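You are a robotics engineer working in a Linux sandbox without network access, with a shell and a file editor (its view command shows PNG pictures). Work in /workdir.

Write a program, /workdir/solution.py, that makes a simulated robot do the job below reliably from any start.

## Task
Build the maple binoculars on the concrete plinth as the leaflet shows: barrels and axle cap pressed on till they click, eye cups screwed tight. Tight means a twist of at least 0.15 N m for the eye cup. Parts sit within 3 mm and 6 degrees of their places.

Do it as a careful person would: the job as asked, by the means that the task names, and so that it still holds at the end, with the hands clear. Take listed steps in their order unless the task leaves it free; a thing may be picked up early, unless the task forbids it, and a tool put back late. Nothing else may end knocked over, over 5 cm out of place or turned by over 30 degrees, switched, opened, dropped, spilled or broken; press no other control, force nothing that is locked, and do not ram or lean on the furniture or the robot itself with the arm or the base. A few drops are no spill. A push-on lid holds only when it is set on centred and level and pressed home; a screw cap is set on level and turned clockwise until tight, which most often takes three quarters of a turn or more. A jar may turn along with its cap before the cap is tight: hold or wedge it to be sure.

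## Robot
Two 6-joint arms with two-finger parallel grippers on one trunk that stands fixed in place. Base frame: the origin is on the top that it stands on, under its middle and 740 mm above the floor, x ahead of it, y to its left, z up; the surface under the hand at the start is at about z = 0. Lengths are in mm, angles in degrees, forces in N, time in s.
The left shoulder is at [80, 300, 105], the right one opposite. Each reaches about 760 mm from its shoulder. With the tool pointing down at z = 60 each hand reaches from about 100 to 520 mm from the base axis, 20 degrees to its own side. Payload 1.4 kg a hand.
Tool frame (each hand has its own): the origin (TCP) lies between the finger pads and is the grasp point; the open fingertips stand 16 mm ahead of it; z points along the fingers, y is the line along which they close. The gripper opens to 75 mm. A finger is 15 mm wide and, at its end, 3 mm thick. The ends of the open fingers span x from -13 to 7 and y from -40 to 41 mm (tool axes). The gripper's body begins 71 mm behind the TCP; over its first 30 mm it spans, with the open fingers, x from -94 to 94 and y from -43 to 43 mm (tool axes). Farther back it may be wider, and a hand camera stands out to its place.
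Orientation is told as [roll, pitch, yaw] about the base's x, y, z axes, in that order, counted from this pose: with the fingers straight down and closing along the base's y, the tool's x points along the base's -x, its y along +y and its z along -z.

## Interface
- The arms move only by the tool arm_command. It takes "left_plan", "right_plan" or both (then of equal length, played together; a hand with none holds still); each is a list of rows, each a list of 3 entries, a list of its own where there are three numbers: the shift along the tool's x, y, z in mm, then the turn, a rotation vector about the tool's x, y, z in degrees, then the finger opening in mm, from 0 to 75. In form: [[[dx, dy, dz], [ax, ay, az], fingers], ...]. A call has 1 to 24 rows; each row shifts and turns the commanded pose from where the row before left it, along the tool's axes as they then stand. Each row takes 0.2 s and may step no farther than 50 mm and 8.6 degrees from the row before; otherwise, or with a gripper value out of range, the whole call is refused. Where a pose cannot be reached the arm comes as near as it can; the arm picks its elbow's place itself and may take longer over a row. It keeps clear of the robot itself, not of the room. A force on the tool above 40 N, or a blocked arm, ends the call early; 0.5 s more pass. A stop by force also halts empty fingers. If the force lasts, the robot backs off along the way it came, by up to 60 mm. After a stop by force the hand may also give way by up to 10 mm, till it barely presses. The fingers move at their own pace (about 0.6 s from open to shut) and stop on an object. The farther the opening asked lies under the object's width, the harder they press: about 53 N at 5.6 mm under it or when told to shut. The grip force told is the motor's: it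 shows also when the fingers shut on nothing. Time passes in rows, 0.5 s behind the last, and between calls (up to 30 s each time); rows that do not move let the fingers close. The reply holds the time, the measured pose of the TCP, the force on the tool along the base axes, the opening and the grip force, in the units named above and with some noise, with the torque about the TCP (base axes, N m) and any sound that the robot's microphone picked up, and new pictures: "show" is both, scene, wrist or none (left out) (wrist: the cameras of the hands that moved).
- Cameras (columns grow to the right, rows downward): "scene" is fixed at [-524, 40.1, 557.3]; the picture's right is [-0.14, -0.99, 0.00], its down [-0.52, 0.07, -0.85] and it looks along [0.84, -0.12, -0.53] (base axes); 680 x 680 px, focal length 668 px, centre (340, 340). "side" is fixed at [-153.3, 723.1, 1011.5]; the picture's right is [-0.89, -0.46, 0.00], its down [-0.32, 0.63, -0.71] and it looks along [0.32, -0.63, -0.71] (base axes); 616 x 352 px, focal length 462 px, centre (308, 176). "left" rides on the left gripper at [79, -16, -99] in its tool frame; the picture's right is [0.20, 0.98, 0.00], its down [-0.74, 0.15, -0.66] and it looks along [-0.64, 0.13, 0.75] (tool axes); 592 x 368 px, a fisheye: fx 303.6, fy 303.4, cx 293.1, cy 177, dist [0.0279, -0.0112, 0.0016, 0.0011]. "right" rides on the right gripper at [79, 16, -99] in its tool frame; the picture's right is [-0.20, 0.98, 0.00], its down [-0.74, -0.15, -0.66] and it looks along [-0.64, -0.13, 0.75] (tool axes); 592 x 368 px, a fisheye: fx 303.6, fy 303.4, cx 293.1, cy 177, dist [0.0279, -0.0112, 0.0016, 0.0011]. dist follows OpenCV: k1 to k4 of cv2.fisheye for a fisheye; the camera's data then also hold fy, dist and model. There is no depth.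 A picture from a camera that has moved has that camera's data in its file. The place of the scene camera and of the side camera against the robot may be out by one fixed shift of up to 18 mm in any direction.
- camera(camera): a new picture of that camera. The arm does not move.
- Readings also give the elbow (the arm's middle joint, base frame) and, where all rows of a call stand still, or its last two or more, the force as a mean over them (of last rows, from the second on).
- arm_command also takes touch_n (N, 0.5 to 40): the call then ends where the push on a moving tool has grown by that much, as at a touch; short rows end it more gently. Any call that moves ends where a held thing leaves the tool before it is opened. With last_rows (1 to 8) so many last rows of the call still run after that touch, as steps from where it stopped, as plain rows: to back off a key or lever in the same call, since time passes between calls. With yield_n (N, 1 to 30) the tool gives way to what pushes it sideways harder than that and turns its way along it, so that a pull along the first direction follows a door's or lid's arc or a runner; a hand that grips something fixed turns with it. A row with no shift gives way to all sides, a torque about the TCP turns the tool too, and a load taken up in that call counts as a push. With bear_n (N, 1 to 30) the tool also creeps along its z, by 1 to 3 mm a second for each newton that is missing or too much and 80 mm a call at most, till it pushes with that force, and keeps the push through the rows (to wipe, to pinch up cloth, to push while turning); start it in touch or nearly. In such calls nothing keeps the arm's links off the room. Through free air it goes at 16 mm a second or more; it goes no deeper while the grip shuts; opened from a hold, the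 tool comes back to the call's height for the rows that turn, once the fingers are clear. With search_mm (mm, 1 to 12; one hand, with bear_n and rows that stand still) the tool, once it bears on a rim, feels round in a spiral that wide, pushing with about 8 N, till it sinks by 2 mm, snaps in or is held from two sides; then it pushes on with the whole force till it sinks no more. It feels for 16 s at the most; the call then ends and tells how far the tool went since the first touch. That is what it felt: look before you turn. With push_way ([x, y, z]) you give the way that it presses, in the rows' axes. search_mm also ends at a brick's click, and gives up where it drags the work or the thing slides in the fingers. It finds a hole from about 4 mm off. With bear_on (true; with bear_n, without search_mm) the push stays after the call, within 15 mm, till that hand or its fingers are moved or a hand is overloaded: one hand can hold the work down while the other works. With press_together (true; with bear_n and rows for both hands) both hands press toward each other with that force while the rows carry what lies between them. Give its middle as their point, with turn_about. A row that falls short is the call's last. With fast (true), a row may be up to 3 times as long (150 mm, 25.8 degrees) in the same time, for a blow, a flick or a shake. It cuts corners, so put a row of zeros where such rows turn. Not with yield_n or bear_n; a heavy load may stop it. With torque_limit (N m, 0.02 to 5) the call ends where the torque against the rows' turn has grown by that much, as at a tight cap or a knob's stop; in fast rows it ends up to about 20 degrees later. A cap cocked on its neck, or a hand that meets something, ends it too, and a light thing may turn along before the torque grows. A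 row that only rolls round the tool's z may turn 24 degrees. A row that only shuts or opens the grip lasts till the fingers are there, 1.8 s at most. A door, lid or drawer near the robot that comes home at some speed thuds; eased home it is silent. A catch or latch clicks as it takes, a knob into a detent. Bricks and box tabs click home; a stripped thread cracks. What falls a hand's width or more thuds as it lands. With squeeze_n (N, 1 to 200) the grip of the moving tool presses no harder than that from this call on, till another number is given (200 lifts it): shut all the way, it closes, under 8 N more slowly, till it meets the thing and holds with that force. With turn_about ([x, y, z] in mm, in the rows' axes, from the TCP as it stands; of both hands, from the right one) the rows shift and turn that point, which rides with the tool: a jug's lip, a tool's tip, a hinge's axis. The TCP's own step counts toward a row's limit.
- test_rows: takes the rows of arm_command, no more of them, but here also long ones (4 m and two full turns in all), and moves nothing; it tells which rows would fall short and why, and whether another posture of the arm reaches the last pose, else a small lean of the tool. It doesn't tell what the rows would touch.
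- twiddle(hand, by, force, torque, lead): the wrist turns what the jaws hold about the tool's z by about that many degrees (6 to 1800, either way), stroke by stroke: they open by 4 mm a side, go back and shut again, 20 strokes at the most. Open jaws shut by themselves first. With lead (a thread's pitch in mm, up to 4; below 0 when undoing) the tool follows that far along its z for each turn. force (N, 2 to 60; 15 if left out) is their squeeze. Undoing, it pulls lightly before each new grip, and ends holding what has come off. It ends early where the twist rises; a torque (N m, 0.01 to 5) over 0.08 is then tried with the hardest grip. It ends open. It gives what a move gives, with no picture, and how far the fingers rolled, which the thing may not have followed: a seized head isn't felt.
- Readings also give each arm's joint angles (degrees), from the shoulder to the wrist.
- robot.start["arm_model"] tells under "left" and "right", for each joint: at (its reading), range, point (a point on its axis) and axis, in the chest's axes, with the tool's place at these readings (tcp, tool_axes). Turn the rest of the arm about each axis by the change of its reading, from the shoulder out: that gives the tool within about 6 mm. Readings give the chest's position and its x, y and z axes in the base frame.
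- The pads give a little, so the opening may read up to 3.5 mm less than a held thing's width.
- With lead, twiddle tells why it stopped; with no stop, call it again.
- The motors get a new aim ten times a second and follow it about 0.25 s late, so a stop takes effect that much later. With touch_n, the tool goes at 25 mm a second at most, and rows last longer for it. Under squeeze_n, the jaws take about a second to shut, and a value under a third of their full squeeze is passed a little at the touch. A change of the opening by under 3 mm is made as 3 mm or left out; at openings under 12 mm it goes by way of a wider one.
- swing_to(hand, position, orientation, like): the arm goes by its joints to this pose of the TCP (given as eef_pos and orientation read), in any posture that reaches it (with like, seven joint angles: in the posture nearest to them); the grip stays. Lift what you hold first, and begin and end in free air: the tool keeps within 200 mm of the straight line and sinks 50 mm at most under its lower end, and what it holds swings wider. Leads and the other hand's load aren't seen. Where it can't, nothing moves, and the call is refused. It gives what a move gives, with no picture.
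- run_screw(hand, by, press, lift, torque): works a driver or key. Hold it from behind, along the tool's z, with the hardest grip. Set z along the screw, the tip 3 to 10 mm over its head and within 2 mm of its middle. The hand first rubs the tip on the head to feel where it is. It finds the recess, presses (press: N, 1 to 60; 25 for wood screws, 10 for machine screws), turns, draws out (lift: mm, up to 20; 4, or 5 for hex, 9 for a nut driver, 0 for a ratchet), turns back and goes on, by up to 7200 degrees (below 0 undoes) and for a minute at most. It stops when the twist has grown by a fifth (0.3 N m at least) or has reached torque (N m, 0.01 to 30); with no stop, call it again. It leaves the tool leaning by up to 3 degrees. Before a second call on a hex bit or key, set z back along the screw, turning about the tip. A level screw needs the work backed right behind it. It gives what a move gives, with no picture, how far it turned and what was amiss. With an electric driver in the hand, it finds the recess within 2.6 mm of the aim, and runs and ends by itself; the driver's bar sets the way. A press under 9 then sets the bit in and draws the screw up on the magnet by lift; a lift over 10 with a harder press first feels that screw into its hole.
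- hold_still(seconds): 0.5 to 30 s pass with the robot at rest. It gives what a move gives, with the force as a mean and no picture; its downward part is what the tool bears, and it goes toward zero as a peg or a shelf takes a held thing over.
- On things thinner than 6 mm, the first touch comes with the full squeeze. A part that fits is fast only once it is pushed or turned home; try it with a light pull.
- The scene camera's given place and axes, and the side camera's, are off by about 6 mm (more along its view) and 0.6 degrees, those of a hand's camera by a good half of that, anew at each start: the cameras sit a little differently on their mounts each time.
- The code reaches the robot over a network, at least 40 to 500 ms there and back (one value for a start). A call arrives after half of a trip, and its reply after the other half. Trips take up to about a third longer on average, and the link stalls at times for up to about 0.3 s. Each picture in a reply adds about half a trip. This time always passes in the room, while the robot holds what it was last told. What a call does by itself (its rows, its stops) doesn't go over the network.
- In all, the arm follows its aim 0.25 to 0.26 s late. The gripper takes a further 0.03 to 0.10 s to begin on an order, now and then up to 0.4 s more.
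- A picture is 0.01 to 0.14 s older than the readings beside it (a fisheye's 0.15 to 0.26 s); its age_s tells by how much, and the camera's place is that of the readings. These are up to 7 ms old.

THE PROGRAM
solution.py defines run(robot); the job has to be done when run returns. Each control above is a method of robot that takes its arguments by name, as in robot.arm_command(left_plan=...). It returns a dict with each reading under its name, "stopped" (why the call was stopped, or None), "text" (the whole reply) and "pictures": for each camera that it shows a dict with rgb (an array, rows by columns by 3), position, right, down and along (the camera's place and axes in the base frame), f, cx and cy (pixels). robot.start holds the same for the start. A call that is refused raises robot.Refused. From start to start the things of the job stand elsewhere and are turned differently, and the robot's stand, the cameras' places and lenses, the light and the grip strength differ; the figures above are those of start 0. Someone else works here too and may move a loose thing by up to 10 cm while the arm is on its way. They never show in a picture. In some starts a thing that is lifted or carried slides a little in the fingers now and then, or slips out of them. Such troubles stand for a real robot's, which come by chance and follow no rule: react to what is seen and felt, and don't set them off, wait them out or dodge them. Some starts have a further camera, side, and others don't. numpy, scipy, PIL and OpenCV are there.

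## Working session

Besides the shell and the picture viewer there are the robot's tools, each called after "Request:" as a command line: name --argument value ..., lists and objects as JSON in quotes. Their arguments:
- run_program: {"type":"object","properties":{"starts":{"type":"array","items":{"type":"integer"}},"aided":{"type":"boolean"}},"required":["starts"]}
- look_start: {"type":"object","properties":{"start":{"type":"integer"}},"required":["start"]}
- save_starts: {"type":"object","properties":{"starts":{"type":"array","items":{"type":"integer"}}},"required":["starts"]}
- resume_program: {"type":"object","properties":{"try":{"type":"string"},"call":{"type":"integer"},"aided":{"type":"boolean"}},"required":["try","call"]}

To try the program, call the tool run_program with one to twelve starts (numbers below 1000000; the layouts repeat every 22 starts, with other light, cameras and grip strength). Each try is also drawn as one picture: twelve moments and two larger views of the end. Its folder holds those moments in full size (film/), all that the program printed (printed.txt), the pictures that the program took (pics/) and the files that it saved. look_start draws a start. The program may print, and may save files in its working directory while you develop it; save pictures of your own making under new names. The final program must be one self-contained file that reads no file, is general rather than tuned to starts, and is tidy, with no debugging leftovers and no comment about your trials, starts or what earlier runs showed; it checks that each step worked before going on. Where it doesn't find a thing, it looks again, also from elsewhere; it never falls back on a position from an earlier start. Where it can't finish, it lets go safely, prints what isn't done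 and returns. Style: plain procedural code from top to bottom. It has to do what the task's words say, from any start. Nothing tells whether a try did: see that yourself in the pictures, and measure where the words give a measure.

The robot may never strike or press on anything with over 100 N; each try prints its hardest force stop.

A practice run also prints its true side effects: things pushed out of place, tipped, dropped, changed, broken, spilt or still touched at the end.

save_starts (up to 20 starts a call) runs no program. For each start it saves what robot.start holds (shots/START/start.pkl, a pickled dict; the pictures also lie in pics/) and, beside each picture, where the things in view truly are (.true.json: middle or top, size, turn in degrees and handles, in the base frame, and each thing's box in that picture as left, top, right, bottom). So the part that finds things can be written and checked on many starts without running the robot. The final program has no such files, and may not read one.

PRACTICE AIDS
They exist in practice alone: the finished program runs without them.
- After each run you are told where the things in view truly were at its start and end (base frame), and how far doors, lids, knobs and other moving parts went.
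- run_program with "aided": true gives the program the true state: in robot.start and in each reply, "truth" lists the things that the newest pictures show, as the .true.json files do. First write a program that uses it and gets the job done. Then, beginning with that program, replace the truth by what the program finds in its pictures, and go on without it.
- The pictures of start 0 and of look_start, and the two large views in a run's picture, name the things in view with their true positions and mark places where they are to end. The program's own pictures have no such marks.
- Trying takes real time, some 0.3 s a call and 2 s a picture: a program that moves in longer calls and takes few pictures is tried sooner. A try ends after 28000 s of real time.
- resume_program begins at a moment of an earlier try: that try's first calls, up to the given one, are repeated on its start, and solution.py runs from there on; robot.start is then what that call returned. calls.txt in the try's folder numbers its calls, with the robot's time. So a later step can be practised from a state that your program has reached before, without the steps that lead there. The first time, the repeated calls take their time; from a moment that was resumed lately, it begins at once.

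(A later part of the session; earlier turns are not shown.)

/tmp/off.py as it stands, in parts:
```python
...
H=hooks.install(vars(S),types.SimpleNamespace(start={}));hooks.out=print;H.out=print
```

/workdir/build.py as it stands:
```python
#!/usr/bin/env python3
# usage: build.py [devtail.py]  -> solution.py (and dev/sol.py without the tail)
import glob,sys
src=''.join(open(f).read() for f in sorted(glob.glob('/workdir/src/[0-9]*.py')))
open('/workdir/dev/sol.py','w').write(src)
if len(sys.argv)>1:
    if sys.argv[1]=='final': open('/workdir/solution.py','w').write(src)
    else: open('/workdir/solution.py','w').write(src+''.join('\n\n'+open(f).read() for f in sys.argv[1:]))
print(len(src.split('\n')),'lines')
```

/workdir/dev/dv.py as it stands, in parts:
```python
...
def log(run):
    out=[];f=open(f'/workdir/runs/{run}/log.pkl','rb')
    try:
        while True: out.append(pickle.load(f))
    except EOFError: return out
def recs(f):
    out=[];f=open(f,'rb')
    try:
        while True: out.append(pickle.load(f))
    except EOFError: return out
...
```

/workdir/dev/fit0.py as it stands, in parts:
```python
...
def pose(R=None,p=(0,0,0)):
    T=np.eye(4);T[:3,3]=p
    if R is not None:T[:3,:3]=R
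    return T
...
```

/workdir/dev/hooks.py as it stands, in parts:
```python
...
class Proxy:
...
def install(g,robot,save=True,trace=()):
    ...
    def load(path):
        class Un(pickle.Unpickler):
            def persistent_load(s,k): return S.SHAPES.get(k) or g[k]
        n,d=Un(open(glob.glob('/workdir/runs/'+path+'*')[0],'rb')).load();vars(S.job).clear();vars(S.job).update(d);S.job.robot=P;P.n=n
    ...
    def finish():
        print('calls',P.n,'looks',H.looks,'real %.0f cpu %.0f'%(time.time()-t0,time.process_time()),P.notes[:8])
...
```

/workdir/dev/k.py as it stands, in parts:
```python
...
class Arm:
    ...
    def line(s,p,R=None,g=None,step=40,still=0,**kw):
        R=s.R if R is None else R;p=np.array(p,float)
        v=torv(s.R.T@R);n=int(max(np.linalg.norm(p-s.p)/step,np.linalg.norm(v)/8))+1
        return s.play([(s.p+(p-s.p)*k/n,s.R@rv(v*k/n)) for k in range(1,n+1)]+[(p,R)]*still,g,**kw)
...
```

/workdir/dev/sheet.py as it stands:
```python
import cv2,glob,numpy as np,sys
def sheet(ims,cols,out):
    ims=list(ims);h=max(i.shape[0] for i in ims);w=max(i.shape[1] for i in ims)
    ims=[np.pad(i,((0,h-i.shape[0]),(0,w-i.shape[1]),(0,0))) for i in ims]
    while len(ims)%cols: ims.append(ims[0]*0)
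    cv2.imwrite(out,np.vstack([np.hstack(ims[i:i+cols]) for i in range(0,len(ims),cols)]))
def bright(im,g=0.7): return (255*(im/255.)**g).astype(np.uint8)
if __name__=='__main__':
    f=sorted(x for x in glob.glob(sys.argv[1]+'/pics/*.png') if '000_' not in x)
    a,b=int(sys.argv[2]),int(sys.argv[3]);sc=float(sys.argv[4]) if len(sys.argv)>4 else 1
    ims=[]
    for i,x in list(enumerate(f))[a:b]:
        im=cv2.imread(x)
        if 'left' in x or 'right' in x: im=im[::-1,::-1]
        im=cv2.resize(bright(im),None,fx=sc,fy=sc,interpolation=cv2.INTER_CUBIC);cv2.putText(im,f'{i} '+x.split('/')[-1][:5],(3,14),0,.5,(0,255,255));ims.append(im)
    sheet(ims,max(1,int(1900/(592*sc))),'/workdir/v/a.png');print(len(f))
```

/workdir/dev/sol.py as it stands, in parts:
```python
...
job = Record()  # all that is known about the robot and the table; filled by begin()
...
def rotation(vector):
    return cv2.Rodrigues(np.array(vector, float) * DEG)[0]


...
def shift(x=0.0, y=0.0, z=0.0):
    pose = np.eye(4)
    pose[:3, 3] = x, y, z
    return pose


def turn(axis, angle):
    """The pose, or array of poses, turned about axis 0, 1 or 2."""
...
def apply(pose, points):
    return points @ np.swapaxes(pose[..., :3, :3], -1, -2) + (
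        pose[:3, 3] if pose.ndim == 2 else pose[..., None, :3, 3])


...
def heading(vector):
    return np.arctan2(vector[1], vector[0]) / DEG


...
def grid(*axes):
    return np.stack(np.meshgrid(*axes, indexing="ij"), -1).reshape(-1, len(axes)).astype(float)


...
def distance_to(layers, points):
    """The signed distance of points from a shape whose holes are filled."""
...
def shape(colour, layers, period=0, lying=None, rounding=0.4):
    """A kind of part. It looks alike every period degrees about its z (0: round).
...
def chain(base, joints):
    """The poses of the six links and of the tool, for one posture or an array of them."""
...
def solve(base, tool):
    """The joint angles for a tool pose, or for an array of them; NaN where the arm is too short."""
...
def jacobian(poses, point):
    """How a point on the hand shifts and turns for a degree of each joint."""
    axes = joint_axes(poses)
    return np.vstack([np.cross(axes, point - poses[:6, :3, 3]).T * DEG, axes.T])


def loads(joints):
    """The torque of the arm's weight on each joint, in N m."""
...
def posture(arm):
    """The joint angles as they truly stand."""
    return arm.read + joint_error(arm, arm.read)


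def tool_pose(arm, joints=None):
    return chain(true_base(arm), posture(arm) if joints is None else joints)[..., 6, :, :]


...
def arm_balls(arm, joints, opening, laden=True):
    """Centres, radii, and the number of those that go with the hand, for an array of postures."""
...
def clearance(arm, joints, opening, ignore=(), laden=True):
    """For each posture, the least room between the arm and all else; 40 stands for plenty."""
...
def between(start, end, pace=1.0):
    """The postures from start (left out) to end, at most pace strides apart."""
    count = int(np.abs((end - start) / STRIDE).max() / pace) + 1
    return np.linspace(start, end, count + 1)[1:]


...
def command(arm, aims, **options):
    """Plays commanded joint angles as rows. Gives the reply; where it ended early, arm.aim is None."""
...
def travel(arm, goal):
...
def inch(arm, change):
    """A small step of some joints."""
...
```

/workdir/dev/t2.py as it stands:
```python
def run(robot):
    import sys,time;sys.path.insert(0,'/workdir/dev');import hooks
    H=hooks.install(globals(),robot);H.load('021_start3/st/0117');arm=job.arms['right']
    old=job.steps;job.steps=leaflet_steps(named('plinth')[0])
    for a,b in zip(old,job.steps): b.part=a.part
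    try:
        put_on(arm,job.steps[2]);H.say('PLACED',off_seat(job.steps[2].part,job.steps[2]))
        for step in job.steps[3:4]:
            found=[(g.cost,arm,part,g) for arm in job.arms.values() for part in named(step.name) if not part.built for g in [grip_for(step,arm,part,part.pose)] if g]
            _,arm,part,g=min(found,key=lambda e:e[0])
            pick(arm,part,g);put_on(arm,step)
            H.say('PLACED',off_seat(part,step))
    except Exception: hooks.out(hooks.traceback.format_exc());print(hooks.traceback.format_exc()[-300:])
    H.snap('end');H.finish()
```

View /workdir/runs/023_start9/film.png

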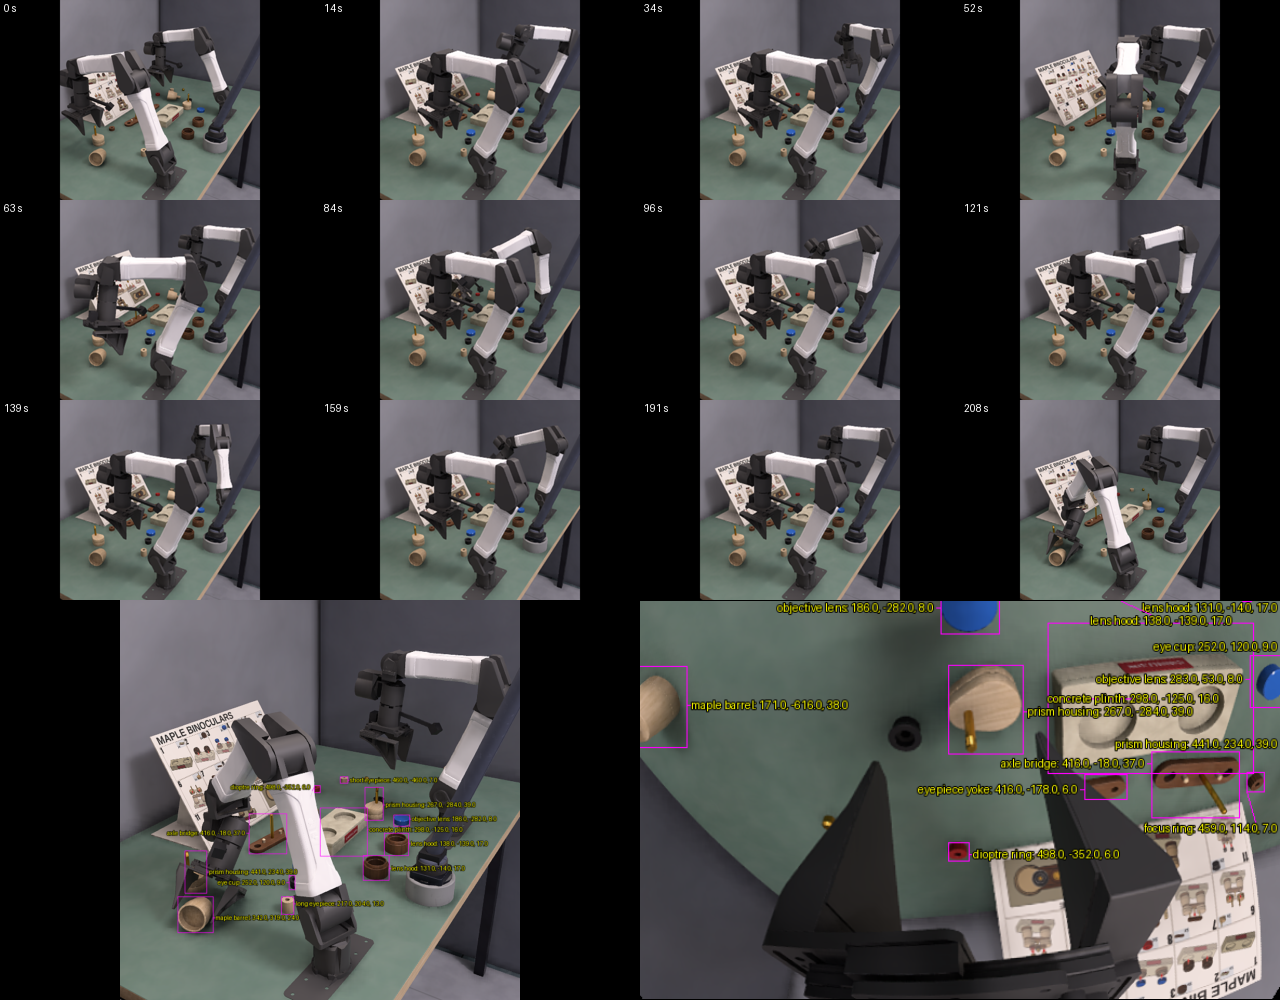

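```bash
cd /workdir; ls runs/023_start9/film runs/023_start9/st; cat /tmp/off.py; cat > /tmp/c.py <<'E'
exec(open('/tmp/off.py').read())
import sys
H.load('023_start9/st/0091')
arm=S.job.arms['left']
q=S.posture(arm);print(q,S.tool_pose(arm))
for p in S.job.parts:
    if p.name in('prism housing','barrel'): print(p.name,p.pose[:3,3],S.heading(p.pose[:,0]))
h=[p for p in S.job.parts if p.name=='prism housing' and p.pose[1,3]>0][0]
c,r,n=S.arm_balls(arm,q[None],75)
d=S.distance_to(h.form.layers,S.apply(S.inv(h.pose),c[0]))-r
i=np.argsort(d)[:5];print(d[i],i,n,S.apply(S.inv(S.tool_pose(arm)),c[0][i]),r[i])
T=S.inv(S.tool_pose(arm))@h.pose
print('pin top in tool',S.apply(T,np.array([20,0,78.])),'body top',S.apply(T,np.array([[0,0,32.],[20,0,32]])))
E
python3 /tmp/c.py
```

```text
runs/023_start9/film:
00_0s.png
01_14s.png
02_34s.png
03_52s.png
04_63s.png
05_84s.png
06_96s.png
07_121s.png
08_139s.png
09_159s.png
10_191s.png
11_208s.png

runs/023_start9/st:
0060_move_nearer.pkl
0060_pick.pkl
0060_survey.pkl
0078_move_nearer.pkl
0078_pick.pkl
0091_end.pkl
import sys,os,time;sys.path.insert(0,'/workdir/dev');os.makedirs('/tmp/w',exist_ok=True);os.chdir('/tmp/w')
import sol as S,hooks,types
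H=hooks.install(vars(S),types.SimpleNamespace(start={}));hooks.out=print;H.out=print
[-19.26  25.49 112.7   59.27 -40.    41.59] [[ -0.39   0.92   0.   340.57]
 [  0.68   0.29   0.68 337.78]
 [  0.62   0.27  -0.74  39.27]
 [  0.     0.     0.     1.  ]]
prism housing [ 264.09 -269.87    0.03] -85.14734356750792
barrel [ 163.59 -607.38    0.05] 0.6067949905437922
barrel [334.56 360.8   31.5 ] 96.51303584778157
prism housing [433.26 238.16  -0.05] -14.360465447765693Traceback (most recent call last):
  File "/tmp/c.py", line 11, in <module>
    i=np.argsort(d)[:5];print(d[i],i,n,S.apply(S.inv(S.tool_pose(arm)),c[0][i]),r[i])
      ^^
NameError: name 'np' is not defined. Did you mean: 'p'?
```

```bash
cd /workdir; sed -i '1s/^/import numpy as np,cv2;/' /tmp/off.py; python3 /tmp/c.py | tail -8; python3 -c "
import cv2
im=cv2.imread('runs/023_start9/film/11_208s.png');print(im.shape)
h,w=im.shape[:2]
cv2.imwrite('v/a.png',cv2.resize(im[int(h*.45):int(h*.9),int(w*.05):int(w*.5)],None,fx=3,fy=3,interpolation=cv2.INTER_CUBIC))"
```

```text
prism housing [433.26 238.16  -0.05] -14.360465447765693
[ 9.18 13.66 22.61 32.73 34.52] [83 82 76 81 87] 101 [[-72.    42.   -80.  ]
 [-72.    14.   -80.  ]
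 [-57.08  50.26 -48.  ]
 [-72.   -14.   -80.  ]
 [-40.    42.   -80.  ]] [24.   24.   10.12 24.   24.  ]
pin top in tool [-90.69  83.15 -99.09] body top [[-108.4    54.6   -61.84]
 [-119.32   71.03  -65.19]]
(400, 640, 3)
```

View /workdir/v/a.png

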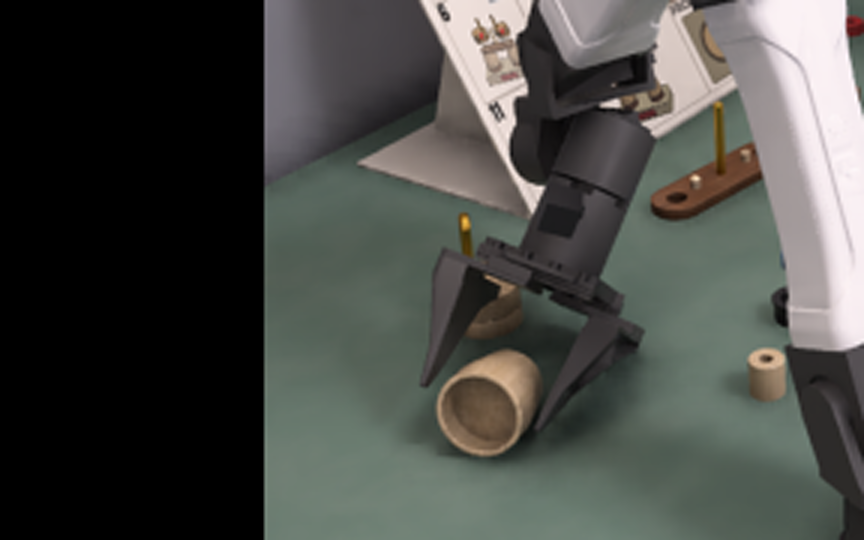

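```bash
cd /workdir; cat > /tmp/c.py <<'E'
exec(open('/tmp/off.py').read())
from dv import *
L=log('023_start3')
for n,name,kw,r in L:
    if n>=88 and name=='arm_command':
        print(n,len(kw['right_plan']),np.array(r['right_joint angles'])[[0,1,3,4,5,6]],np.array(r['right_eef_pos']),r['right_force'])
for e in recs('/workdir/runs/023_start3/inch.pkl'):
    if e[0]>=88: print(e[0],'want',e[4],'got',e[5],'kick',e[3][:,1:3].ravel(),'lag',e[6][:,1:3].ravel())
E
python3 /tmp/c.py
```

```text
88 19 [-14.8  57.9  20.3  82.2  58.7 -57. ] [ 584.1 -381.7  124.6] [-8.4, 3.0, -0.7]
90 13 [-12.1  62.1  33.9  66.5  59.4 -55.9] [ 609.7 -362.7   30.1] [-2.7, 1.2, -1.0]
92 6 [-11.8  62.7  33.7  65.1  59.  -56. ] [ 615.8 -360.1   28.2] [-0.8, 0.6, 0.5]
93 4 [-11.7  61.9  37.6  64.2  59.2 -56. ] [ 606.5 -358.3   15.6] [8.2, -3.3, 2.5]
94 3 [-11.7  60.9  39.6  61.6  59.3 -55.5] [ 610.6 -359.5   15.7] [14.0, -4.1, 4.4]
95 4 [-11.7  61.1  39.3  61.7  59.3 -55.4] [ 611.1 -359.2   15.7] [-1.0, 0.7, -1.6]
96 4 [-11.7  61.1  39.1  61.9  59.4 -55.5] [ 610.9 -359.4   15.7] [-5.0, 0.0, -1.8]
97 4 [-11.7  61.3  37.4  63.7  59.4 -55.4] [ 609.7 -358.9   22. ] [-2.4, 0.3, 0.2]
98 4 [-11.8  61.4  37.2  63.8  59.4 -55.4] [ 609.9 -359.4   22. ] [-5.8, 1.4, -0.3]
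93 want [0.   0.   1.7  0.18 0.64 0.19] got [ 0.1  -0.81  3.99 -0.87  0.19  0.  ] kick [2.75 1.55 2.19 1.55] lag [-1.31 -1.62  1.52  0.36]
94 want [-0.22  0.   -0.55 -0.23  0.11  0.31] got [ 0.04  0.    2.01 -2.7   0.15  0.52] kick [2.75 1.55 2.19 1.55] lag [-1.31 -1.62  1.52  0.36]
95 want [-0.26  0.   -2.54  2.43  0.    0.  ] got [-0.09  0.21 -0.31  0.11 -0.    0.09] kick [2.75 1.88 2.19 1.55] lag [-1.31 -1.62  1.52  0.36]
96 want [ 0.    0.   -2.75  2.71  0.49  0.  ] got [ 0.03 -0.01 -0.19  0.19  0.06 -0.12] kick [2.75 1.88 2.19 1.55] lag [-1.31 -1.62  1.52  0.36]
97 want [-0.18  0.   -2.45  2.43  0.    0.  ] got [-0.01  0.21 -1.77  1.93  0.05  0.12] kick [2.75 1.88 2.19 1.55] lag [-1.31 -1.62  1.52  0.36]
98 want [-0.15  0.   -1.13  0.8   0.   -0.14] got [-0.13  0.09 -0.19  0.09 -0.01 -0.01] kick [2.75 1.88 2.19 1.55] lag [-1.31 -1.62  1.52  0.36]
```

```bash
cd /workdir; cat > /tmp/c.py <<'E'
exec(open('/tmp/off.py').read())
from dv import *
H.load('023_start3/st/0086_pick')
arm=S.job.arms['right'];T=S.chain(arm.base,arm.aim)[6]
L=log('023_start3')
for n,name,kw,r in L:
    if n>86 and name=='arm_command':
        qs=[]
        for row in kw['right_plan']:
            D=S.shift(*row[0]);D[:3,:3]=S.rotation(row[1]);T=T@D;qs.append(S.solve(arm.base,T))
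        a=np.array(r['right_joint angles'])[[0,1,3,4,5,6]]-[0,0,0,0,90,0]
        print(n,'peak',qs[-2] if len(qs)>3 else qs[0],'rest',qs[-1],'read',a,'loads',S.loads(a)[1:4])
E
python3 /tmp/c.py
```

```text
87 peak [-38.78  46.94  46.44  80.13 -37.71   3.31] rest [-37.12  47.94  44.4   80.4  -37.22  -0.85] read [-37.4  45.3  47.8  78.9 -38.3   0.9] loads [10.26  4.74  0.12]
88 peak [-14.15  61.81  16.29  84.15 -30.4  -58.15] rest [-14.71  60.52  17.24  82.84 -31.49 -57.34] read [-14.8  57.9  20.3  82.2 -31.3 -57. ] loads [11.22  4.64  0.39]
90 peak [-11.42  63.79  33.9   65.56 -29.83 -55.19] rest [-12.04  62.42  32.86  66.95 -30.9  -56.01] read [-12.1  62.1  33.9  66.5 -30.6 -55.9] loads [11.88  5.01  0.35]
92 peak [-11.1   64.78  32.3   65.23 -31.87 -56.73] rest [-11.7   63.36  33.29  66.53 -30.82 -55.96] read [-11.8  62.7  33.7  65.1 -31.  -56. ] loads [11.94  5.03  0.37]
93 peak [-11.61  62.69  35.89  65.21 -29.48 -55.97] rest [-11.61  62.69  34.9   65.21 -30.53 -55.97] read [-11.7  61.9  37.6  64.2 -30.8 -56. ] loads [11.87  5.01  0.32]
94 peak [-12.84  61.88  34.42  61.47 -29.18 -53.98] rest [-11.72  61.88  36.64  64.09 -30.87 -55.65] read [-11.7  60.9  39.6  61.6 -30.7 -55.5] loads [11.84  5.05  0.36]
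95 peak [-11.46  61.88  35.67  65.36 -30.83 -55.45] rest [-11.46  61.88  36.66  64.04 -30.83 -55.45] read [-11.7  61.1  39.3  61.7 -30.7 -55.4] loads [11.85  5.05  0.36]
96 peak [-11.55  62.09  35.15  65.75 -29.29 -55.36] rest [-11.55  62.09  36.14  64.43 -30.34 -55.36] read [-11.7  61.1  39.1  61.9 -30.6 -55.5] loads [11.85  5.05  0.36]
97 peak [-11.52  62.08  35.26  65.65 -30.78 -55.48] rest [-11.52  62.08  36.25  64.34 -30.78 -55.48] read [-11.7  61.3  37.4  63.7 -30.6 -55.4] loads [11.85  5.04  0.35]
98 peak [-11.53  62.29  34.81  65.96 -30.73 -55.35] rest [-11.53  62.29  35.8   64.64 -30.73 -55.35] read [-11.8  61.4  37.2  63.8 -30.6 -55.4] loads [11.86  5.03  0.35]
```

```bash
cd /workdir; cat > dev/lagdata.py <<'E'
exec(open('/tmp/off.py').read())
from dv import *
def eul(p,o):
    T=S.turn(2,o[2])@S.turn(1,o[1])@S.turn(0,o[0])@S.DOWN;T[:3,3]=p;return T
def moves(run):
    T={};prev={};out=[]
    for n,name,kw,r in log(run):
        if name=='swing_to': T[kw['hand']]=eul(kw['position'],kw['orientation'])
        if name not in('swing_to','arm_command'): continue
        for side,y in(('right',-300),('left',300)):
            a=np.array(r[side+'_joint angles'])[[0,1,3,4,5,6]]-[0,0,0,0,90,0];a[[0,4,5]]*=-np.sign(y)
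            if side+'_plan' in kw:
                qs=[]
                for row in kw[side+'_plan']:
                    D=S.shift(*row[0]);D[:3,:3]=S.rotation(row[1]);T[side]=T[side]@D;qs.append(S.solve(S.shift(60,y),T[side]))
                out.append(dict(run=run,n=n,side=side,qs=np.array(qs),a=a,before=prev.get(side),w=r[side+'_gripper_width'],text=r['text']))
            prev[side]=a
    return out
E
cat > /tmp/c.py <<'E'
exec(open('/workdir/dev/lagdata.py').read())
import matplotlib;matplotlib.use('Agg');import matplotlib.pyplot as plt
fig,ax=plt.subplots(2,3,figsize=(16,9))
for run in ['023_start3','023_start9','023_start5','023_start1','021_start3','021_start9']:
  for m in moves(run):
    qs=m['qs']
    if len(qs)<8 or np.abs(qs[-2]-qs[-4]).max()>.01: continue
    for j in(1,2):
        d=qs[-2,j]-qs[-8,j]
        if abs(d)<1: continue
        c='r' if d>0 else 'b';y=qs[-2,j]-m['a'][j];L=S.loads(m['a'])
        ax[j-1,0].plot(m['a'][2],y,c+'.');ax[j-1,1].plot(L[j],y,c+'.');ax[j-1,2].plot(abs(qs[-4,j]-qs[-6,j]),y,c+'.')
for a in ax.ravel(): a.grid()
plt.tight_layout();plt.savefig('/workdir/v/a.png',dpi=70)
E
python3 /tmp/c.py
```

```text
Traceback (most recent call last):
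  File "/tmp/c.py", line 2, in <module>
    import matplotlib;matplotlib.use('Agg');import matplotlib.pyplot as plt
    ^^^^^^^^^^^^^^^^^
ModuleNotFoundError: No module named 'matplotlib'
```

View /workdir/v/a.png

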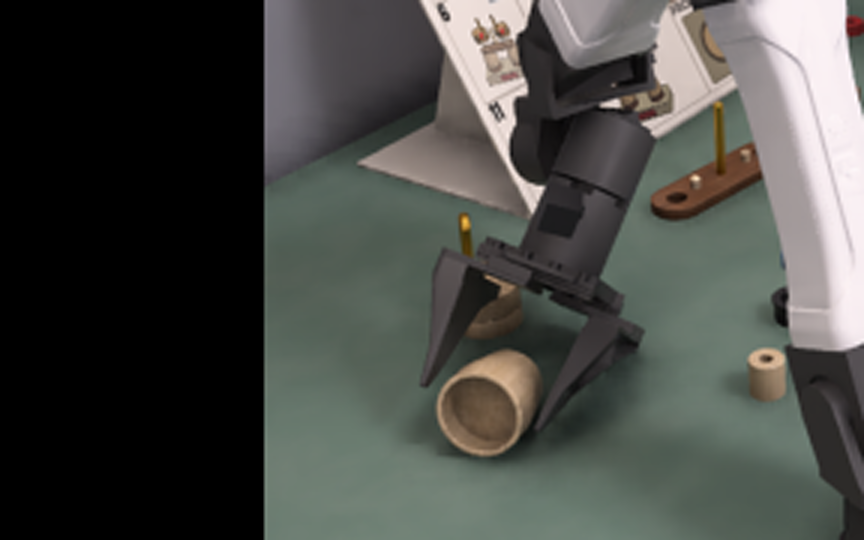

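```bash
cd /workdir; cat > dev/plot.py <<'E'
import numpy as np,cv2
COL=dict(r=(0,0,255),b=(255,0,0),g=(0,150,0),k=(0,0,0),m=(200,0,200),c=(200,200,0))
def panel(pts,title='',W=400,Hh=300):
    im=np.full((Hh,W,3),255,np.uint8)
    if not pts: return im
    x,y=np.array([p[:2] for p in pts],float).T
    def ticks(v):
        lo,hi=np.nanmin(v),np.nanmax(v);d=(hi-lo) or 1;st=10**np.floor(np.log10(d/3));st*=1 if d/st<9 else 2 if d/st<18 else 5
        return lo-.05*d,hi+.05*d,np.arange(np.ceil(lo/st)*st,hi+1e-9,st)
    x0,x1,xt=ticks(x);y0,y1,yt=ticks(y)
    X=lambda v:int(35+(v-x0)/(x1-x0)*(W-40));Y=lambda v:int(Hh-20-(v-y0)/(y1-y0)*(Hh-35))
    for t in xt: cv2.line(im,(X(t),15),(X(t),Hh-20),(225,)*3);cv2.putText(im,'%g'%round(t,3),(X(t)-8,Hh-6),0,.35,(0,0,0))
    for t in yt: cv2.line(im,(35,Y(t)),(W,Y(t)),(225,)*3);cv2.putText(im,'%g'%round(t,3),(2,Y(t)+3),0,.35,(0,0,0))
    for p in pts:
        if np.isfinite(p[0]) and np.isfinite(p[1]): cv2.circle(im,(X(p[0]),Y(p[1])),2,COL[p[2] if len(p)>2 else 'k'],-1)
    cv2.putText(im,title,(40,11),0,.42,(0,0,0));return im
def plots(panels,cols=3,name='a'):
    ims=[panel(*p) for p in panels]
    while len(ims)%cols: ims.append(np.full_like(ims[0],255))
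    cv2.imwrite(f'/workdir/v/{name}.png',np.vstack([np.hstack(ims[i:i+cols]) for i in range(0,len(ims),cols)]))
E
cat > /tmp/c.py <<'E'
exec(open('/workdir/dev/lagdata.py').read())
from plot import *
P=[([],t) for t in('J2 lag vs J3','vs load','vs speed','J3 lag vs J3','vs load','vs speed')]
for run in ['023_start3','023_start9','023_start5','023_start1','021_start3','021_start9']:
  for m in moves(run):
    qs=m['qs']
    if len(qs)<8 or np.abs(qs[-2]-qs[-4]).max()>.01: continue
    for j in(1,2):
        d=qs[-2,j]-qs[-8,j]
        if abs(d)<1: continue
        c='r' if d>0 else 'b';y=qs[-2,j]-m['a'][j];L=S.loads(m['a'])
        for k,x in enumerate((m['a'][2],L[j],abs(qs[-4,j]-qs[-6,j]))): P[3*(j-1)+k][0].append((x,y,c))
plots(P)
E
python3 /tmp/c.py
```

```text
(no output)
```

View /workdir/v/a.png

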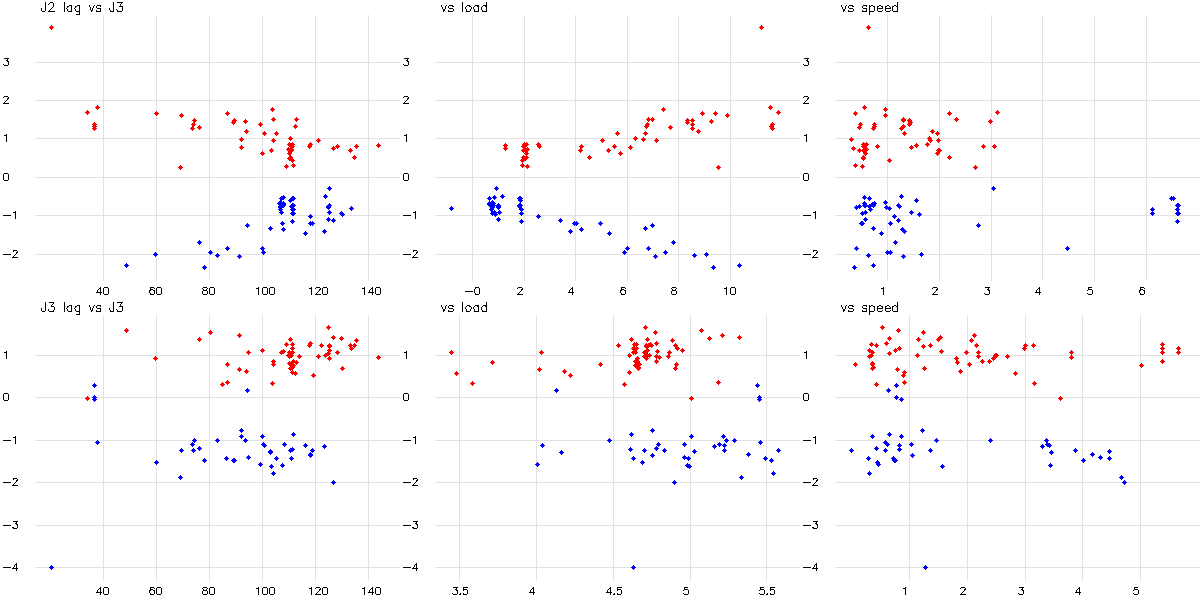

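```bash
cd /workdir; cat > dev/t3.py <<'E'
def run(robot):
    import sys,time;sys.path.insert(0,'/workdir/dev');import hooks
    H=hooks.install(globals(),robot);H.load('023_start3/st/0086_pick');arm=job.arms['right']
    def show(t,r):
        a=np.delete(r['right_joint angles'],2)-[0,0,0,0,90,0];hooks.out(t,'aim',None if arm.aim is None else arm.aim[1:4],'read',a[1:4],'aim-read',None if arm.aim is None else (arm.aim-a)[1:4],np.array(r['right_eef_pos']))
    travel(arm,np.array([-25.,30,70,80,0,0]))
    for j3 in (60,45,35,27,20):
        q=np.array([-25.,72-j3*.62-8,j3,75,0,0]);q[1]=min(q[1],52)
        hooks.out('== J3',j3,tool_pose(arm,q)[:3,3],clearance(arm,q[None],75))
        show('go',command(arm,list(between(arm.aim,q))+[q]*3))
        show('hold',command(arm,[q]*10))
        for j,d in((2,4),(2,0),(2,-3),(2,0),(1,-5),(1,0)):
            a=q+np.eye(6)[j]*d;show('J%d %+d'%(j+1,d),command(arm,list(np.linspace(arm.aim,a,4)[1:])+[a]*3))
    H.finish()
E
./build.py dev/t3.py
```

```text
2015 lines
```

Request:
resume_program --try "023_start3" --call 86

```text
start 3: the program ran to its end; ended at 274 s after 42 calls; force stops 0; side effects: none; picture: runs/024_start3/film.png
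truly, at the start (base frame, mm): concrete plinth middle [358.0, -205.0, 16.0], turned 122.0 degrees; axle bridge middle [426.0, -83.0, 37.0], turned 161.0 degrees; eyepiece yoke middle [623.0, -346.0, 6.0], turned 51.0 degrees; lens hood middle [271.0, -36.0, 17.0], turned -114.0 degrees; objective lens middle [123.0, 66.0, 8.0], turned -177.0 degrees; prism housing middle [176.0, -117.0, 39.0], turned -170.0 degrees; lens hood middle [222.0, -290.0, 17.0], turned -151.0 degrees; objective lens middle [404.0, -378.0, 8.0], turned 74.0 degrees; prism housing middle [725.0, -298.0, 39.0], turned 38.0 degrees; long eyepiece middle [231.0, 83.0, 13.0], turned 25.0 degrees; short eyepiece middle [600.0, -249.0, 7.0], turned -68.0 degrees; dioptre ring middle [509.0, -286.0, 6.0], turned 28.0 degrees; focus ring middle [160.0, 195.0, 7.0], turned 38.0 degrees; maple barrel middle [349.0, 139.0, 24.0], turned -145.0 degrees; eye cup middle [354.0, 15.0, 9.0], turned 113.0 degrees; maple barrel middle [512.0, -517.0, 24.0], turned -168.0 degrees
truly, at the end (base frame, mm): concrete plinth middle [358.0, -205.0, 16.0], turned 122.0 degrees; axle bridge middle [426.0, -83.0, 37.0], turned 161.0 degrees; eyepiece yoke middle [623.0, -346.0, 6.0], turned 51.0 degrees; lens hood middle [271.0, -36.0, 17.0], turned -114.0 degrees; objective lens middle [123.0, 66.0, 8.0], turned -177.0 degrees; prism housing middle [176.0, -117.0, 39.0], turned -170.0 degrees; lens hood middle [222.0, -290.0, 17.0], turned -151.0 degrees; objective lens middle [404.0, -378.0, 8.0], turned 74.0 degrees; prism housing middle [725.0, -298.0, 39.0], turned 38.0 degrees; long eyepiece middle [231.0, 83.0, 13.0], turned 25.0 degrees; short eyepiece middle [600.0, -249.0, 7.0], turned -68.0 degrees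; dioptre ring middle [509.0, -286.0, 6.0], turned 28.0 degrees; focus ring middle [160.0, 195.0, 7.0], turned 38.0 degrees; maple barrel middle [278.0, -504.0, 38.0], turned 86.0 degrees; eye cup middle [354.0, 15.0, 9.0], turned 113.0 degrees; maple barrel middle [377.0, -583.0, 38.0], turned -141.0 degrees
calls 128 looks 0 real 42 cpu 1 []
```

```bash
cd /workdir; cat runs/024*/log.txt
```

```text
== J3 60 [ 423.05 -467.43  177.58] [40.]
go aim [26.8 60.  75. ] read [28.3 61.4 76.3] aim-read [-1.5 -1.4 -1.3] [ 428.3 -468.6  154.8]
hold aim [26.8 60.  75. ] read [28.3 61.4 76.3] aim-read [-1.5 -1.4 -1.3] [ 428.4 -468.9  155.3]
J3 +4 aim [26.8 64.  75. ] read [27.9 64.5 75.4] aim-read [-1.1 -0.5 -0.4] [ 422.5 -466.3  143.7]
J3 +0 aim [26.8 60.  75. ] read [28.  61.9 75.4] aim-read [-1.2 -1.9 -0.4] [ 429.9 -469.7  154.8]
J3 -3 aim [26.8 57.  75. ] read [28.1 58.2 75.5] aim-read [-1.3 -1.2 -0.5] [ 440.2 -474.1  172. ]
J3 +0 aim [26.8 60.  75. ] read [27.9 60.2 75.4] aim-read [-1.1 -0.2 -0.4] [ 434.8 -472.2  163.2]
J2 -5 aim [21.8 60.  75. ] read [23.7 60.4 75.3] aim-read [-1.9 -0.4 -0.3] [ 430.2 -469.4  191.7]
J2 +0 aim [26.8 60.  75. ] read [25.8 60.1 75.4] aim-read [ 1.  -0.1 -0.4] [ 432.6 -471.6  178.2]
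== J3 45 [ 469.99 -489.37  183.97] [40.]
go aim [36.1 45.  75. ] read [34.2 47.5 75.5] aim-read [ 1.9 -2.5 -0.5] [ 473.4 -490.4  179.6]
hold aim [36.1 45.  75. ] read [34.5 47.  75.5] aim-read [ 1.6 -2.  -0.5] [ 474.2 -491.1  179.8]
J3 +4 aim [36.1 49.  75. ] read [34.9 48.3 75.3] aim-read [ 1.2  0.7 -0.3] [ 472.4 -490.6  170.1]
J3 +0 aim [36.1 45.  75. ] read [35.1 46.  75.5] aim-read [ 1.  -1.  -0.5] [ 477.3 -493.2  180. ]
J3 -3 aim [36.1 42.  75. ] read [35.1 44.  75.2] aim-read [ 1.  -2.  -0.2] [ 482.2 -495.2  190.7]
J3 +0 aim [36.1 45.  75. ] read [35.  45.5 75. ] aim-read [ 1.1 -0.5  0. ] [ 480.  -494.3  183.5]
J2 -5 aim [31.1 45.  75. ] read [32.8 45.8 74.8] aim-read [-1.7 -0.8  0.2] [ 477.  -492.9  199.7]
J2 +0 aim [36.1 45.  75. ] read [34.3 45.5 75. ] aim-read [ 1.8 -0.5  0. ] [ 478.8 -493.9  189.3]
== J3 35 [ 497.87 -502.39  185.82] [40.]
go aim [42.3 35.  75. ] read [40.4 37.1 75.7] aim-read [ 1.9 -2.1 -0.7] [ 501.2 -505.1  183.1]
hold aim [42.3 35.  75. ] read [40.5 37.  75.6] aim-read [ 1.8 -2.  -0.6] [ 501.5 -505.1  183.2]
J3 +4 aim [42.3 39.  75. ] read [40.6 39.3 74.9] aim-read [ 1.7 -0.3  0.1] [ 500.  -504.6  171.4]
J3 +0 aim [42.3 35.  75. ] read [40.9 37.2 75.1] aim-read [ 1.4 -2.2 -0.1] [ 503.6 -506.2  179. ]
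J3 -3 aim [42.3 32.  75. ] read [41.  34.2 74.7] aim-read [ 1.3 -2.2  0.3] [ 510.8 -509.5  195.1]
J3 +0 aim [42.3 35.  75. ] read [41.4 34.2 74.9] aim-read [0.9 0.8 0.1] [ 511.  -509.1  191.7]
J2 -5 aim [37.3 35.  75. ] read [39.2 35.3 74.5] aim-read [-1.9 -0.3  0.5] [ 507.2 -507.1  204.3]
J2 +0 aim [42.3 35.  75. ] read [41.7 34.3 74.9] aim-read [0.6 0.7 0.1] [ 511.3 -508.1  188.2]
== J3 27 [ 517.99 -511.77  186.  ] [40.]
go aim [47.26 27.   75.  ] read [46.  27.2 75.8] aim-read [ 1.26 -0.2  -0.8 ] [ 525.9 -515.7  188.2]
hold aim [47.26 27.   75.  ] read [46.  27.2 75.8] aim-read [ 1.26 -0.2  -0.8 ] [ 526.  -515.7  187.8]
J3 +4 aim [47.26 31.   75.  ] read [45.7 30.5 75.3] aim-read [ 1.56  0.5  -0.3 ] [ 521.7 -513.4  174.1]
J3 +0 aim [47.26 27.   75.  ] read [46.5 28.8 75.8] aim-read [ 0.76 -1.8  -0.8 ] [ 523.1 -515.3  175.2]
J3 -3 aim [47.26 24.   75.  ] read [47.7 23.4 76.5] aim-read [-0.44  0.6  -1.5 ] [ 531.  -518.8  192.7]
J3 +0 aim [47.26 27.   75.  ] read [46.1 28.9 74.2] aim-read [ 1.16 -1.9   0.8 ] [ 528.6 -517.3  180.4]
J2 -5 aim [42.26 27.   75.  ] read [43.  29.6 73.8] aim-read [-0.74 -2.6   1.2 ] [ 524.8 -515.4  204.3]
J2 +0 aim [47.26 27.   75.  ] read [46.1 27.9 74.7] aim-read [ 1.16 -0.9   0.3 ] [ 528.4 -517.2  184.4]
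== J3 20 [ 533.9  -519.19  185.27] [40.]
go aim [51.6 20.  75. ] read [50.  20.6 75.4] aim-read [ 1.6 -0.6 -0.4] [ 541.6 -523.9  189.4]
hold aim [51.6 20.  75. ] read [50.  20.6 75.4] aim-read [ 1.6 -0.6 -0.4] [ 541.6 -523.9  188.9]
J3 +4 aim [51.6 24.  75. ] read [50.6 22.8 75.1] aim-read [ 1.   1.2 -0.1] [ 540.4 -523.2  171.9]
J3 +0 aim [51.6 20.  75. ] read [52.3 16.8 75.8] aim-read [-0.7  3.2 -0.8] [ 548.2 -527.5  187.6]
J3 -3 aim [51.6 17.  75. ] read [52.  16.1 75. ] aim-read [-0.4  0.9  0. ] [ 551.2 -528.4  196.3]
J3 +0 aim [51.6 20.  75. ] read [54.3 15.7 77.6] aim-read [-2.7  4.3 -2.6] [ 546.1 -525.9  172.9]
J2 -5 aim [46.6 20.  75. ] read [49.9 16.5 76.1] aim-read [-3.3  3.5 -1.1] [ 544.2 -524.6  210.7]
J2 +0 aim [51.6 20.  75. ] read [51.  24.  73.6] aim-read [ 0.6 -4.   1.4] [ 544.2 -525.2  164.8]
```

```bash
cd /workdir; cat > /tmp/c.py <<'E'
exec(open('/workdir/dev/lagdata.py').read())
from plot import *
def tau(side,a,r):
    y=-300 if side=='right' else 300
    P=S.chain(S.shift(60,y),a);J=S.jacobian(P,P[6,:3,3]);J=np.vstack([J[:3]/S.DEG/1000,J[3:]])
    return J.T@np.r_[r[side+'_force'],r[side+'_wrist_torque']]
lines=[l for l in open('/workdir/runs/024_start3/log.txt') if 'aim-read' in l]
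L=log('024_start3')[-40:]
for l,(n,name,kw,r) in zip(lines,L):
    a=np.delete(r['right_joint angles'],2)-[0,0,0,0,90,0]
    mine=np.array(l.split('aim-read [')[1].split(']')[0].split(),float)
    est=(-tau('right',a,r)/S.STIFFNESS)[1:4]
    print(l[:6],a[2],'mine',mine,'from force',est,'diff',est-mine)
E
python3 /tmp/c.py
```

```text
go aim 61.4 mine [-1.5 -1.4 -1.3] from force [-0.93 -0.47  0.71] diff [0.57 0.93 2.01]
hold a 61.4 mine [-1.5 -1.4 -1.3] from force [-0.8  -0.49 -0.22] diff [0.7  0.91 1.08]
J3 +4  64.5 mine [-1.1 -0.5 -0.4] from force [ 0.71  2.27 15.5 ] diff [ 1.81  2.77 15.9 ]
J3 +0  61.9 mine [-1.2 -1.9 -0.4] from force [-1.03 -1.   -3.31] diff [ 0.17  0.9  -2.91]
J3 -3  58.2 mine [-1.3 -1.2 -0.5] from force [-0.92 -0.99 -4.04] diff [ 0.38  0.21 -3.54]
J3 +0  60.2 mine [-1.1 -0.2 -0.4] from force [ 0.7  1.8 12.2] diff [ 1.8  2.  12.6]
J2 -5  60.4 mine [-1.9 -0.4 -0.3] from force [-0.73 -0.08  3.42] diff [1.17 0.32 3.72]
J2 +0  60.1 mine [ 1.  -0.1 -0.4] from force [-0.28 -1.04 -8.15] diff [-1.28 -0.94 -7.75]
go aim 47.5 mine [ 1.9 -2.5 -0.5] from force [ -1.57  -2.72 -19.13] diff [ -3.47  -0.22 -18.63]
hold a 47.0 mine [ 1.6 -2.  -0.5] from force [ -1.6   -2.59 -17.71] diff [ -3.2   -0.59 -17.21]
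J3 +4  48.3 mine [ 1.2  0.7 -0.3] from force [0.9  0.71 1.85] diff [-0.3   0.01  2.15]
J3 +0  46.0 mine [ 1.  -1.  -0.5] from force [ -1.19  -2.26 -16.64] diff [ -2.19  -1.26 -16.14]
J3 -3  44.0 mine [ 1.  -2.  -0.2] from force [ 0.09 -0.22 -3.18] diff [-0.91  1.78 -2.98]
J3 +0  45.5 mine [ 1.1 -0.5  0. ] from force [0.57 0.52 1.91] diff [-0.53  1.02  1.91]
J2 -5  45.8 mine [-1.7 -0.8  0.2] from force [-0.38  0.46  7.04] diff [1.32 1.26 6.84]
J2 +0  45.5 mine [ 1.8 -0.5  0. ] from force [0.76 0.48 0.51] diff [-1.04  0.98  0.51]
go aim 37.1 mine [ 1.9 -2.1 -0.7] from force [ -1.45  -2.53 -20.38] diff [ -3.35  -0.43 -19.68]
hold a 37.0 mine [ 1.8 -2.  -0.6] from force [ -1.21  -2.13 -17.12] diff [ -3.01  -0.13 -16.52]
J3 +4  39.3 mine [ 1.7 -0.3  0.1] from force [0.98 0.84 3.43] diff [-0.72  1.14  3.33]
J3 +0  37.2 mine [ 1.4 -2.2 -0.1] from force [ -1.52  -2.04 -14.17] diff [ -2.92   0.16 -14.07]
J3 -3  34.2 mine [ 1.3 -2.2  0.3] from force [0.39 0.54 3.82] diff [-0.91  2.74  3.52]
J3 +0  34.2 mine [0.9 0.8 0.1] from force [ 0.02 -0.39 -4.73] diff [-0.88 -1.19 -4.83]
J2 -5  35.3 mine [-1.9 -0.3  0.5] from force [0.02 0.63 7.27] diff [1.92 0.93 6.77]
J2 +0  34.3 mine [0.6 0.7 0.1] from force [-0.42 -0.84 -7.31] diff [-1.02 -1.54 -7.41]
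go aim 27.2 mine [ 1.26 -0.2  -0.8 ] from force [ 0.61  0.25 -0.9 ] diff [-0.65  0.45 -0.1 ]
hold a 27.2 mine [ 1.26 -0.2  -0.8 ] from force [ 0.74  0.31 -1.01] diff [-0.52  0.51 -0.21]
J3 +4  30.5 mine [ 1.56  0.5  -0.3 ] from force [ 0.81  0.31 -1.36] diff [-0.75 -0.19 -1.06]
J3 +0  28.8 mine [ 0.76 -1.8  -0.8 ] from force [ -1.45  -1.91 -14.92] diff [ -2.21  -0.11 -14.12]
J3 -3  23.4 mine [-0.44  0.6  -1.5 ] from force [-1.03 -1.23 -9.63] diff [-0.59 -1.83 -8.13]
J3 +0  28.9 mine [ 1.16 -1.9   0.8 ] from force [1.3  1.43 9.51] diff [0.14 3.33 8.71]
J2 -5  29.6 mine [-0.74 -2.6   1.2 ] from force [ 0.53  1.34 13.21] diff [ 1.27  3.94 12.01]
J2 +0  27.9 mine [ 1.16 -0.9   0.3 ] from force [-0.5  -0.93 -8.58] diff [-1.66 -0.03 -8.88]
go aim 20.6 mine [ 1.6 -0.6 -0.4] from force [0.98 0.66 2.4 ] diff [-0.62  1.26  2.8 ]
hold a 20.6 mine [ 1.6 -0.6 -0.4] from force [0.58 0.32 0.41] diff [-1.02  0.92  0.81]
J3 +4  22.8 mine [ 1.   1.2 -0.1] from force [ 0.5   0.21 -0.48] diff [-0.5  -0.99 -0.38]
J3 +0  16.8 mine [-0.7  3.2 -0.8] from force [0.68 0.37 0.61] diff [ 1.38 -2.83  1.41]
J3 -3  16.1 mine [-0.4  0.9  0. ] from force [ 0.36  0.07 -1.68] diff [ 0.76 -0.83 -1.68]
J3 +0  15.7 mine [-2.7  4.3 -2.6] from force [0.04 0.14 1.7 ] diff [ 2.74 -4.16  4.3 ]
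J2 -5  16.5 mine [-3.3  3.5 -1.1] from force [-0.72 -0.4  -0.64] diff [ 2.58 -3.9   0.46]
J2 +0  24.0 mine [ 0.6 -4.   1.4] from force [ 0.53  1.1  11.14] diff [-0.07  5.1   9.74]
```

```bash
cd /workdir; cat > /tmp/c.py <<'E'
exec(open('/workdir/dev/lagdata.py').read())
from plot import *
P=[([],'J%d lag vs load'%(j+1)) for j in range(6)]+[([],'J%d res vs call'%(j+1)) for j in (1,2,3)]
D=[[] for j in range(6)]
for run in ['023_start3','023_start9','023_start5','023_start1','021_start3','021_start9']:
  for m in moves(run):
    qs=m['qs']
    if len(qs)<8 or np.abs(qs[-2]-qs[-4]).max()>.01 or m['a'][2]<50: continue
    for j in range(6):
        d=qs[-2,j]-qs[-8,j];e=qs[-2,j]-qs[-1,j]
        if abs(d)<1.5 or d*e<=0 or (np.diff(qs[-8:-3,j])*d<-.01).any(): continue
        c='r' if d>0 else 'b';y=qs[-2,j]-m['a'][j];L=S.loads(m['a'])
        P[j][0].append((L[j] if j else m['a'][0],y,c));D[j].append((np.sign(d),L[j],y,m['n'],run))
for j in range(6):
    s,L,y,n=np.array([d[:4] for d in D[j]]).T
    A=np.c_[s,s*abs(L),np.ones_like(L),L];x=np.linalg.lstsq(A,y,rcond=1e-3)[0];r=y-A@x
    print(j+1,len(y),'half %.2f + %.3f|L|  mean %.2f + %.3f L  rms %.2f'%(*x,r.std()))
    if j in(1,2,3): P[5+j][0].extend((a,b,'rgbkmc'[hash(d[4])%6]) for a,b,d in zip(n,r,D[j]))
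plots(P)
E
python3 /tmp/c.py
```

```text
1 121 half 0.60 + 0.000|L|  mean -0.01 + 0.000 L  rms 0.22
2 94 half 0.47 + 0.143|L|  mean -0.09 + -0.024 L  rms 0.21
3 86 half 0.22 + 0.201|L|  mean -0.69 + 0.121 L  rms 0.27
4 86 half 1.33 + 0.011|L|  mean -0.06 + -0.123 L  rms 0.29
5 71 half 1.08 + -0.358|L|  mean 0.01 + -0.867 L  rms 0.28
6 112 half 0.87 + 11.459|L|  mean -0.02 + -0.496 L  rms 0.27
```

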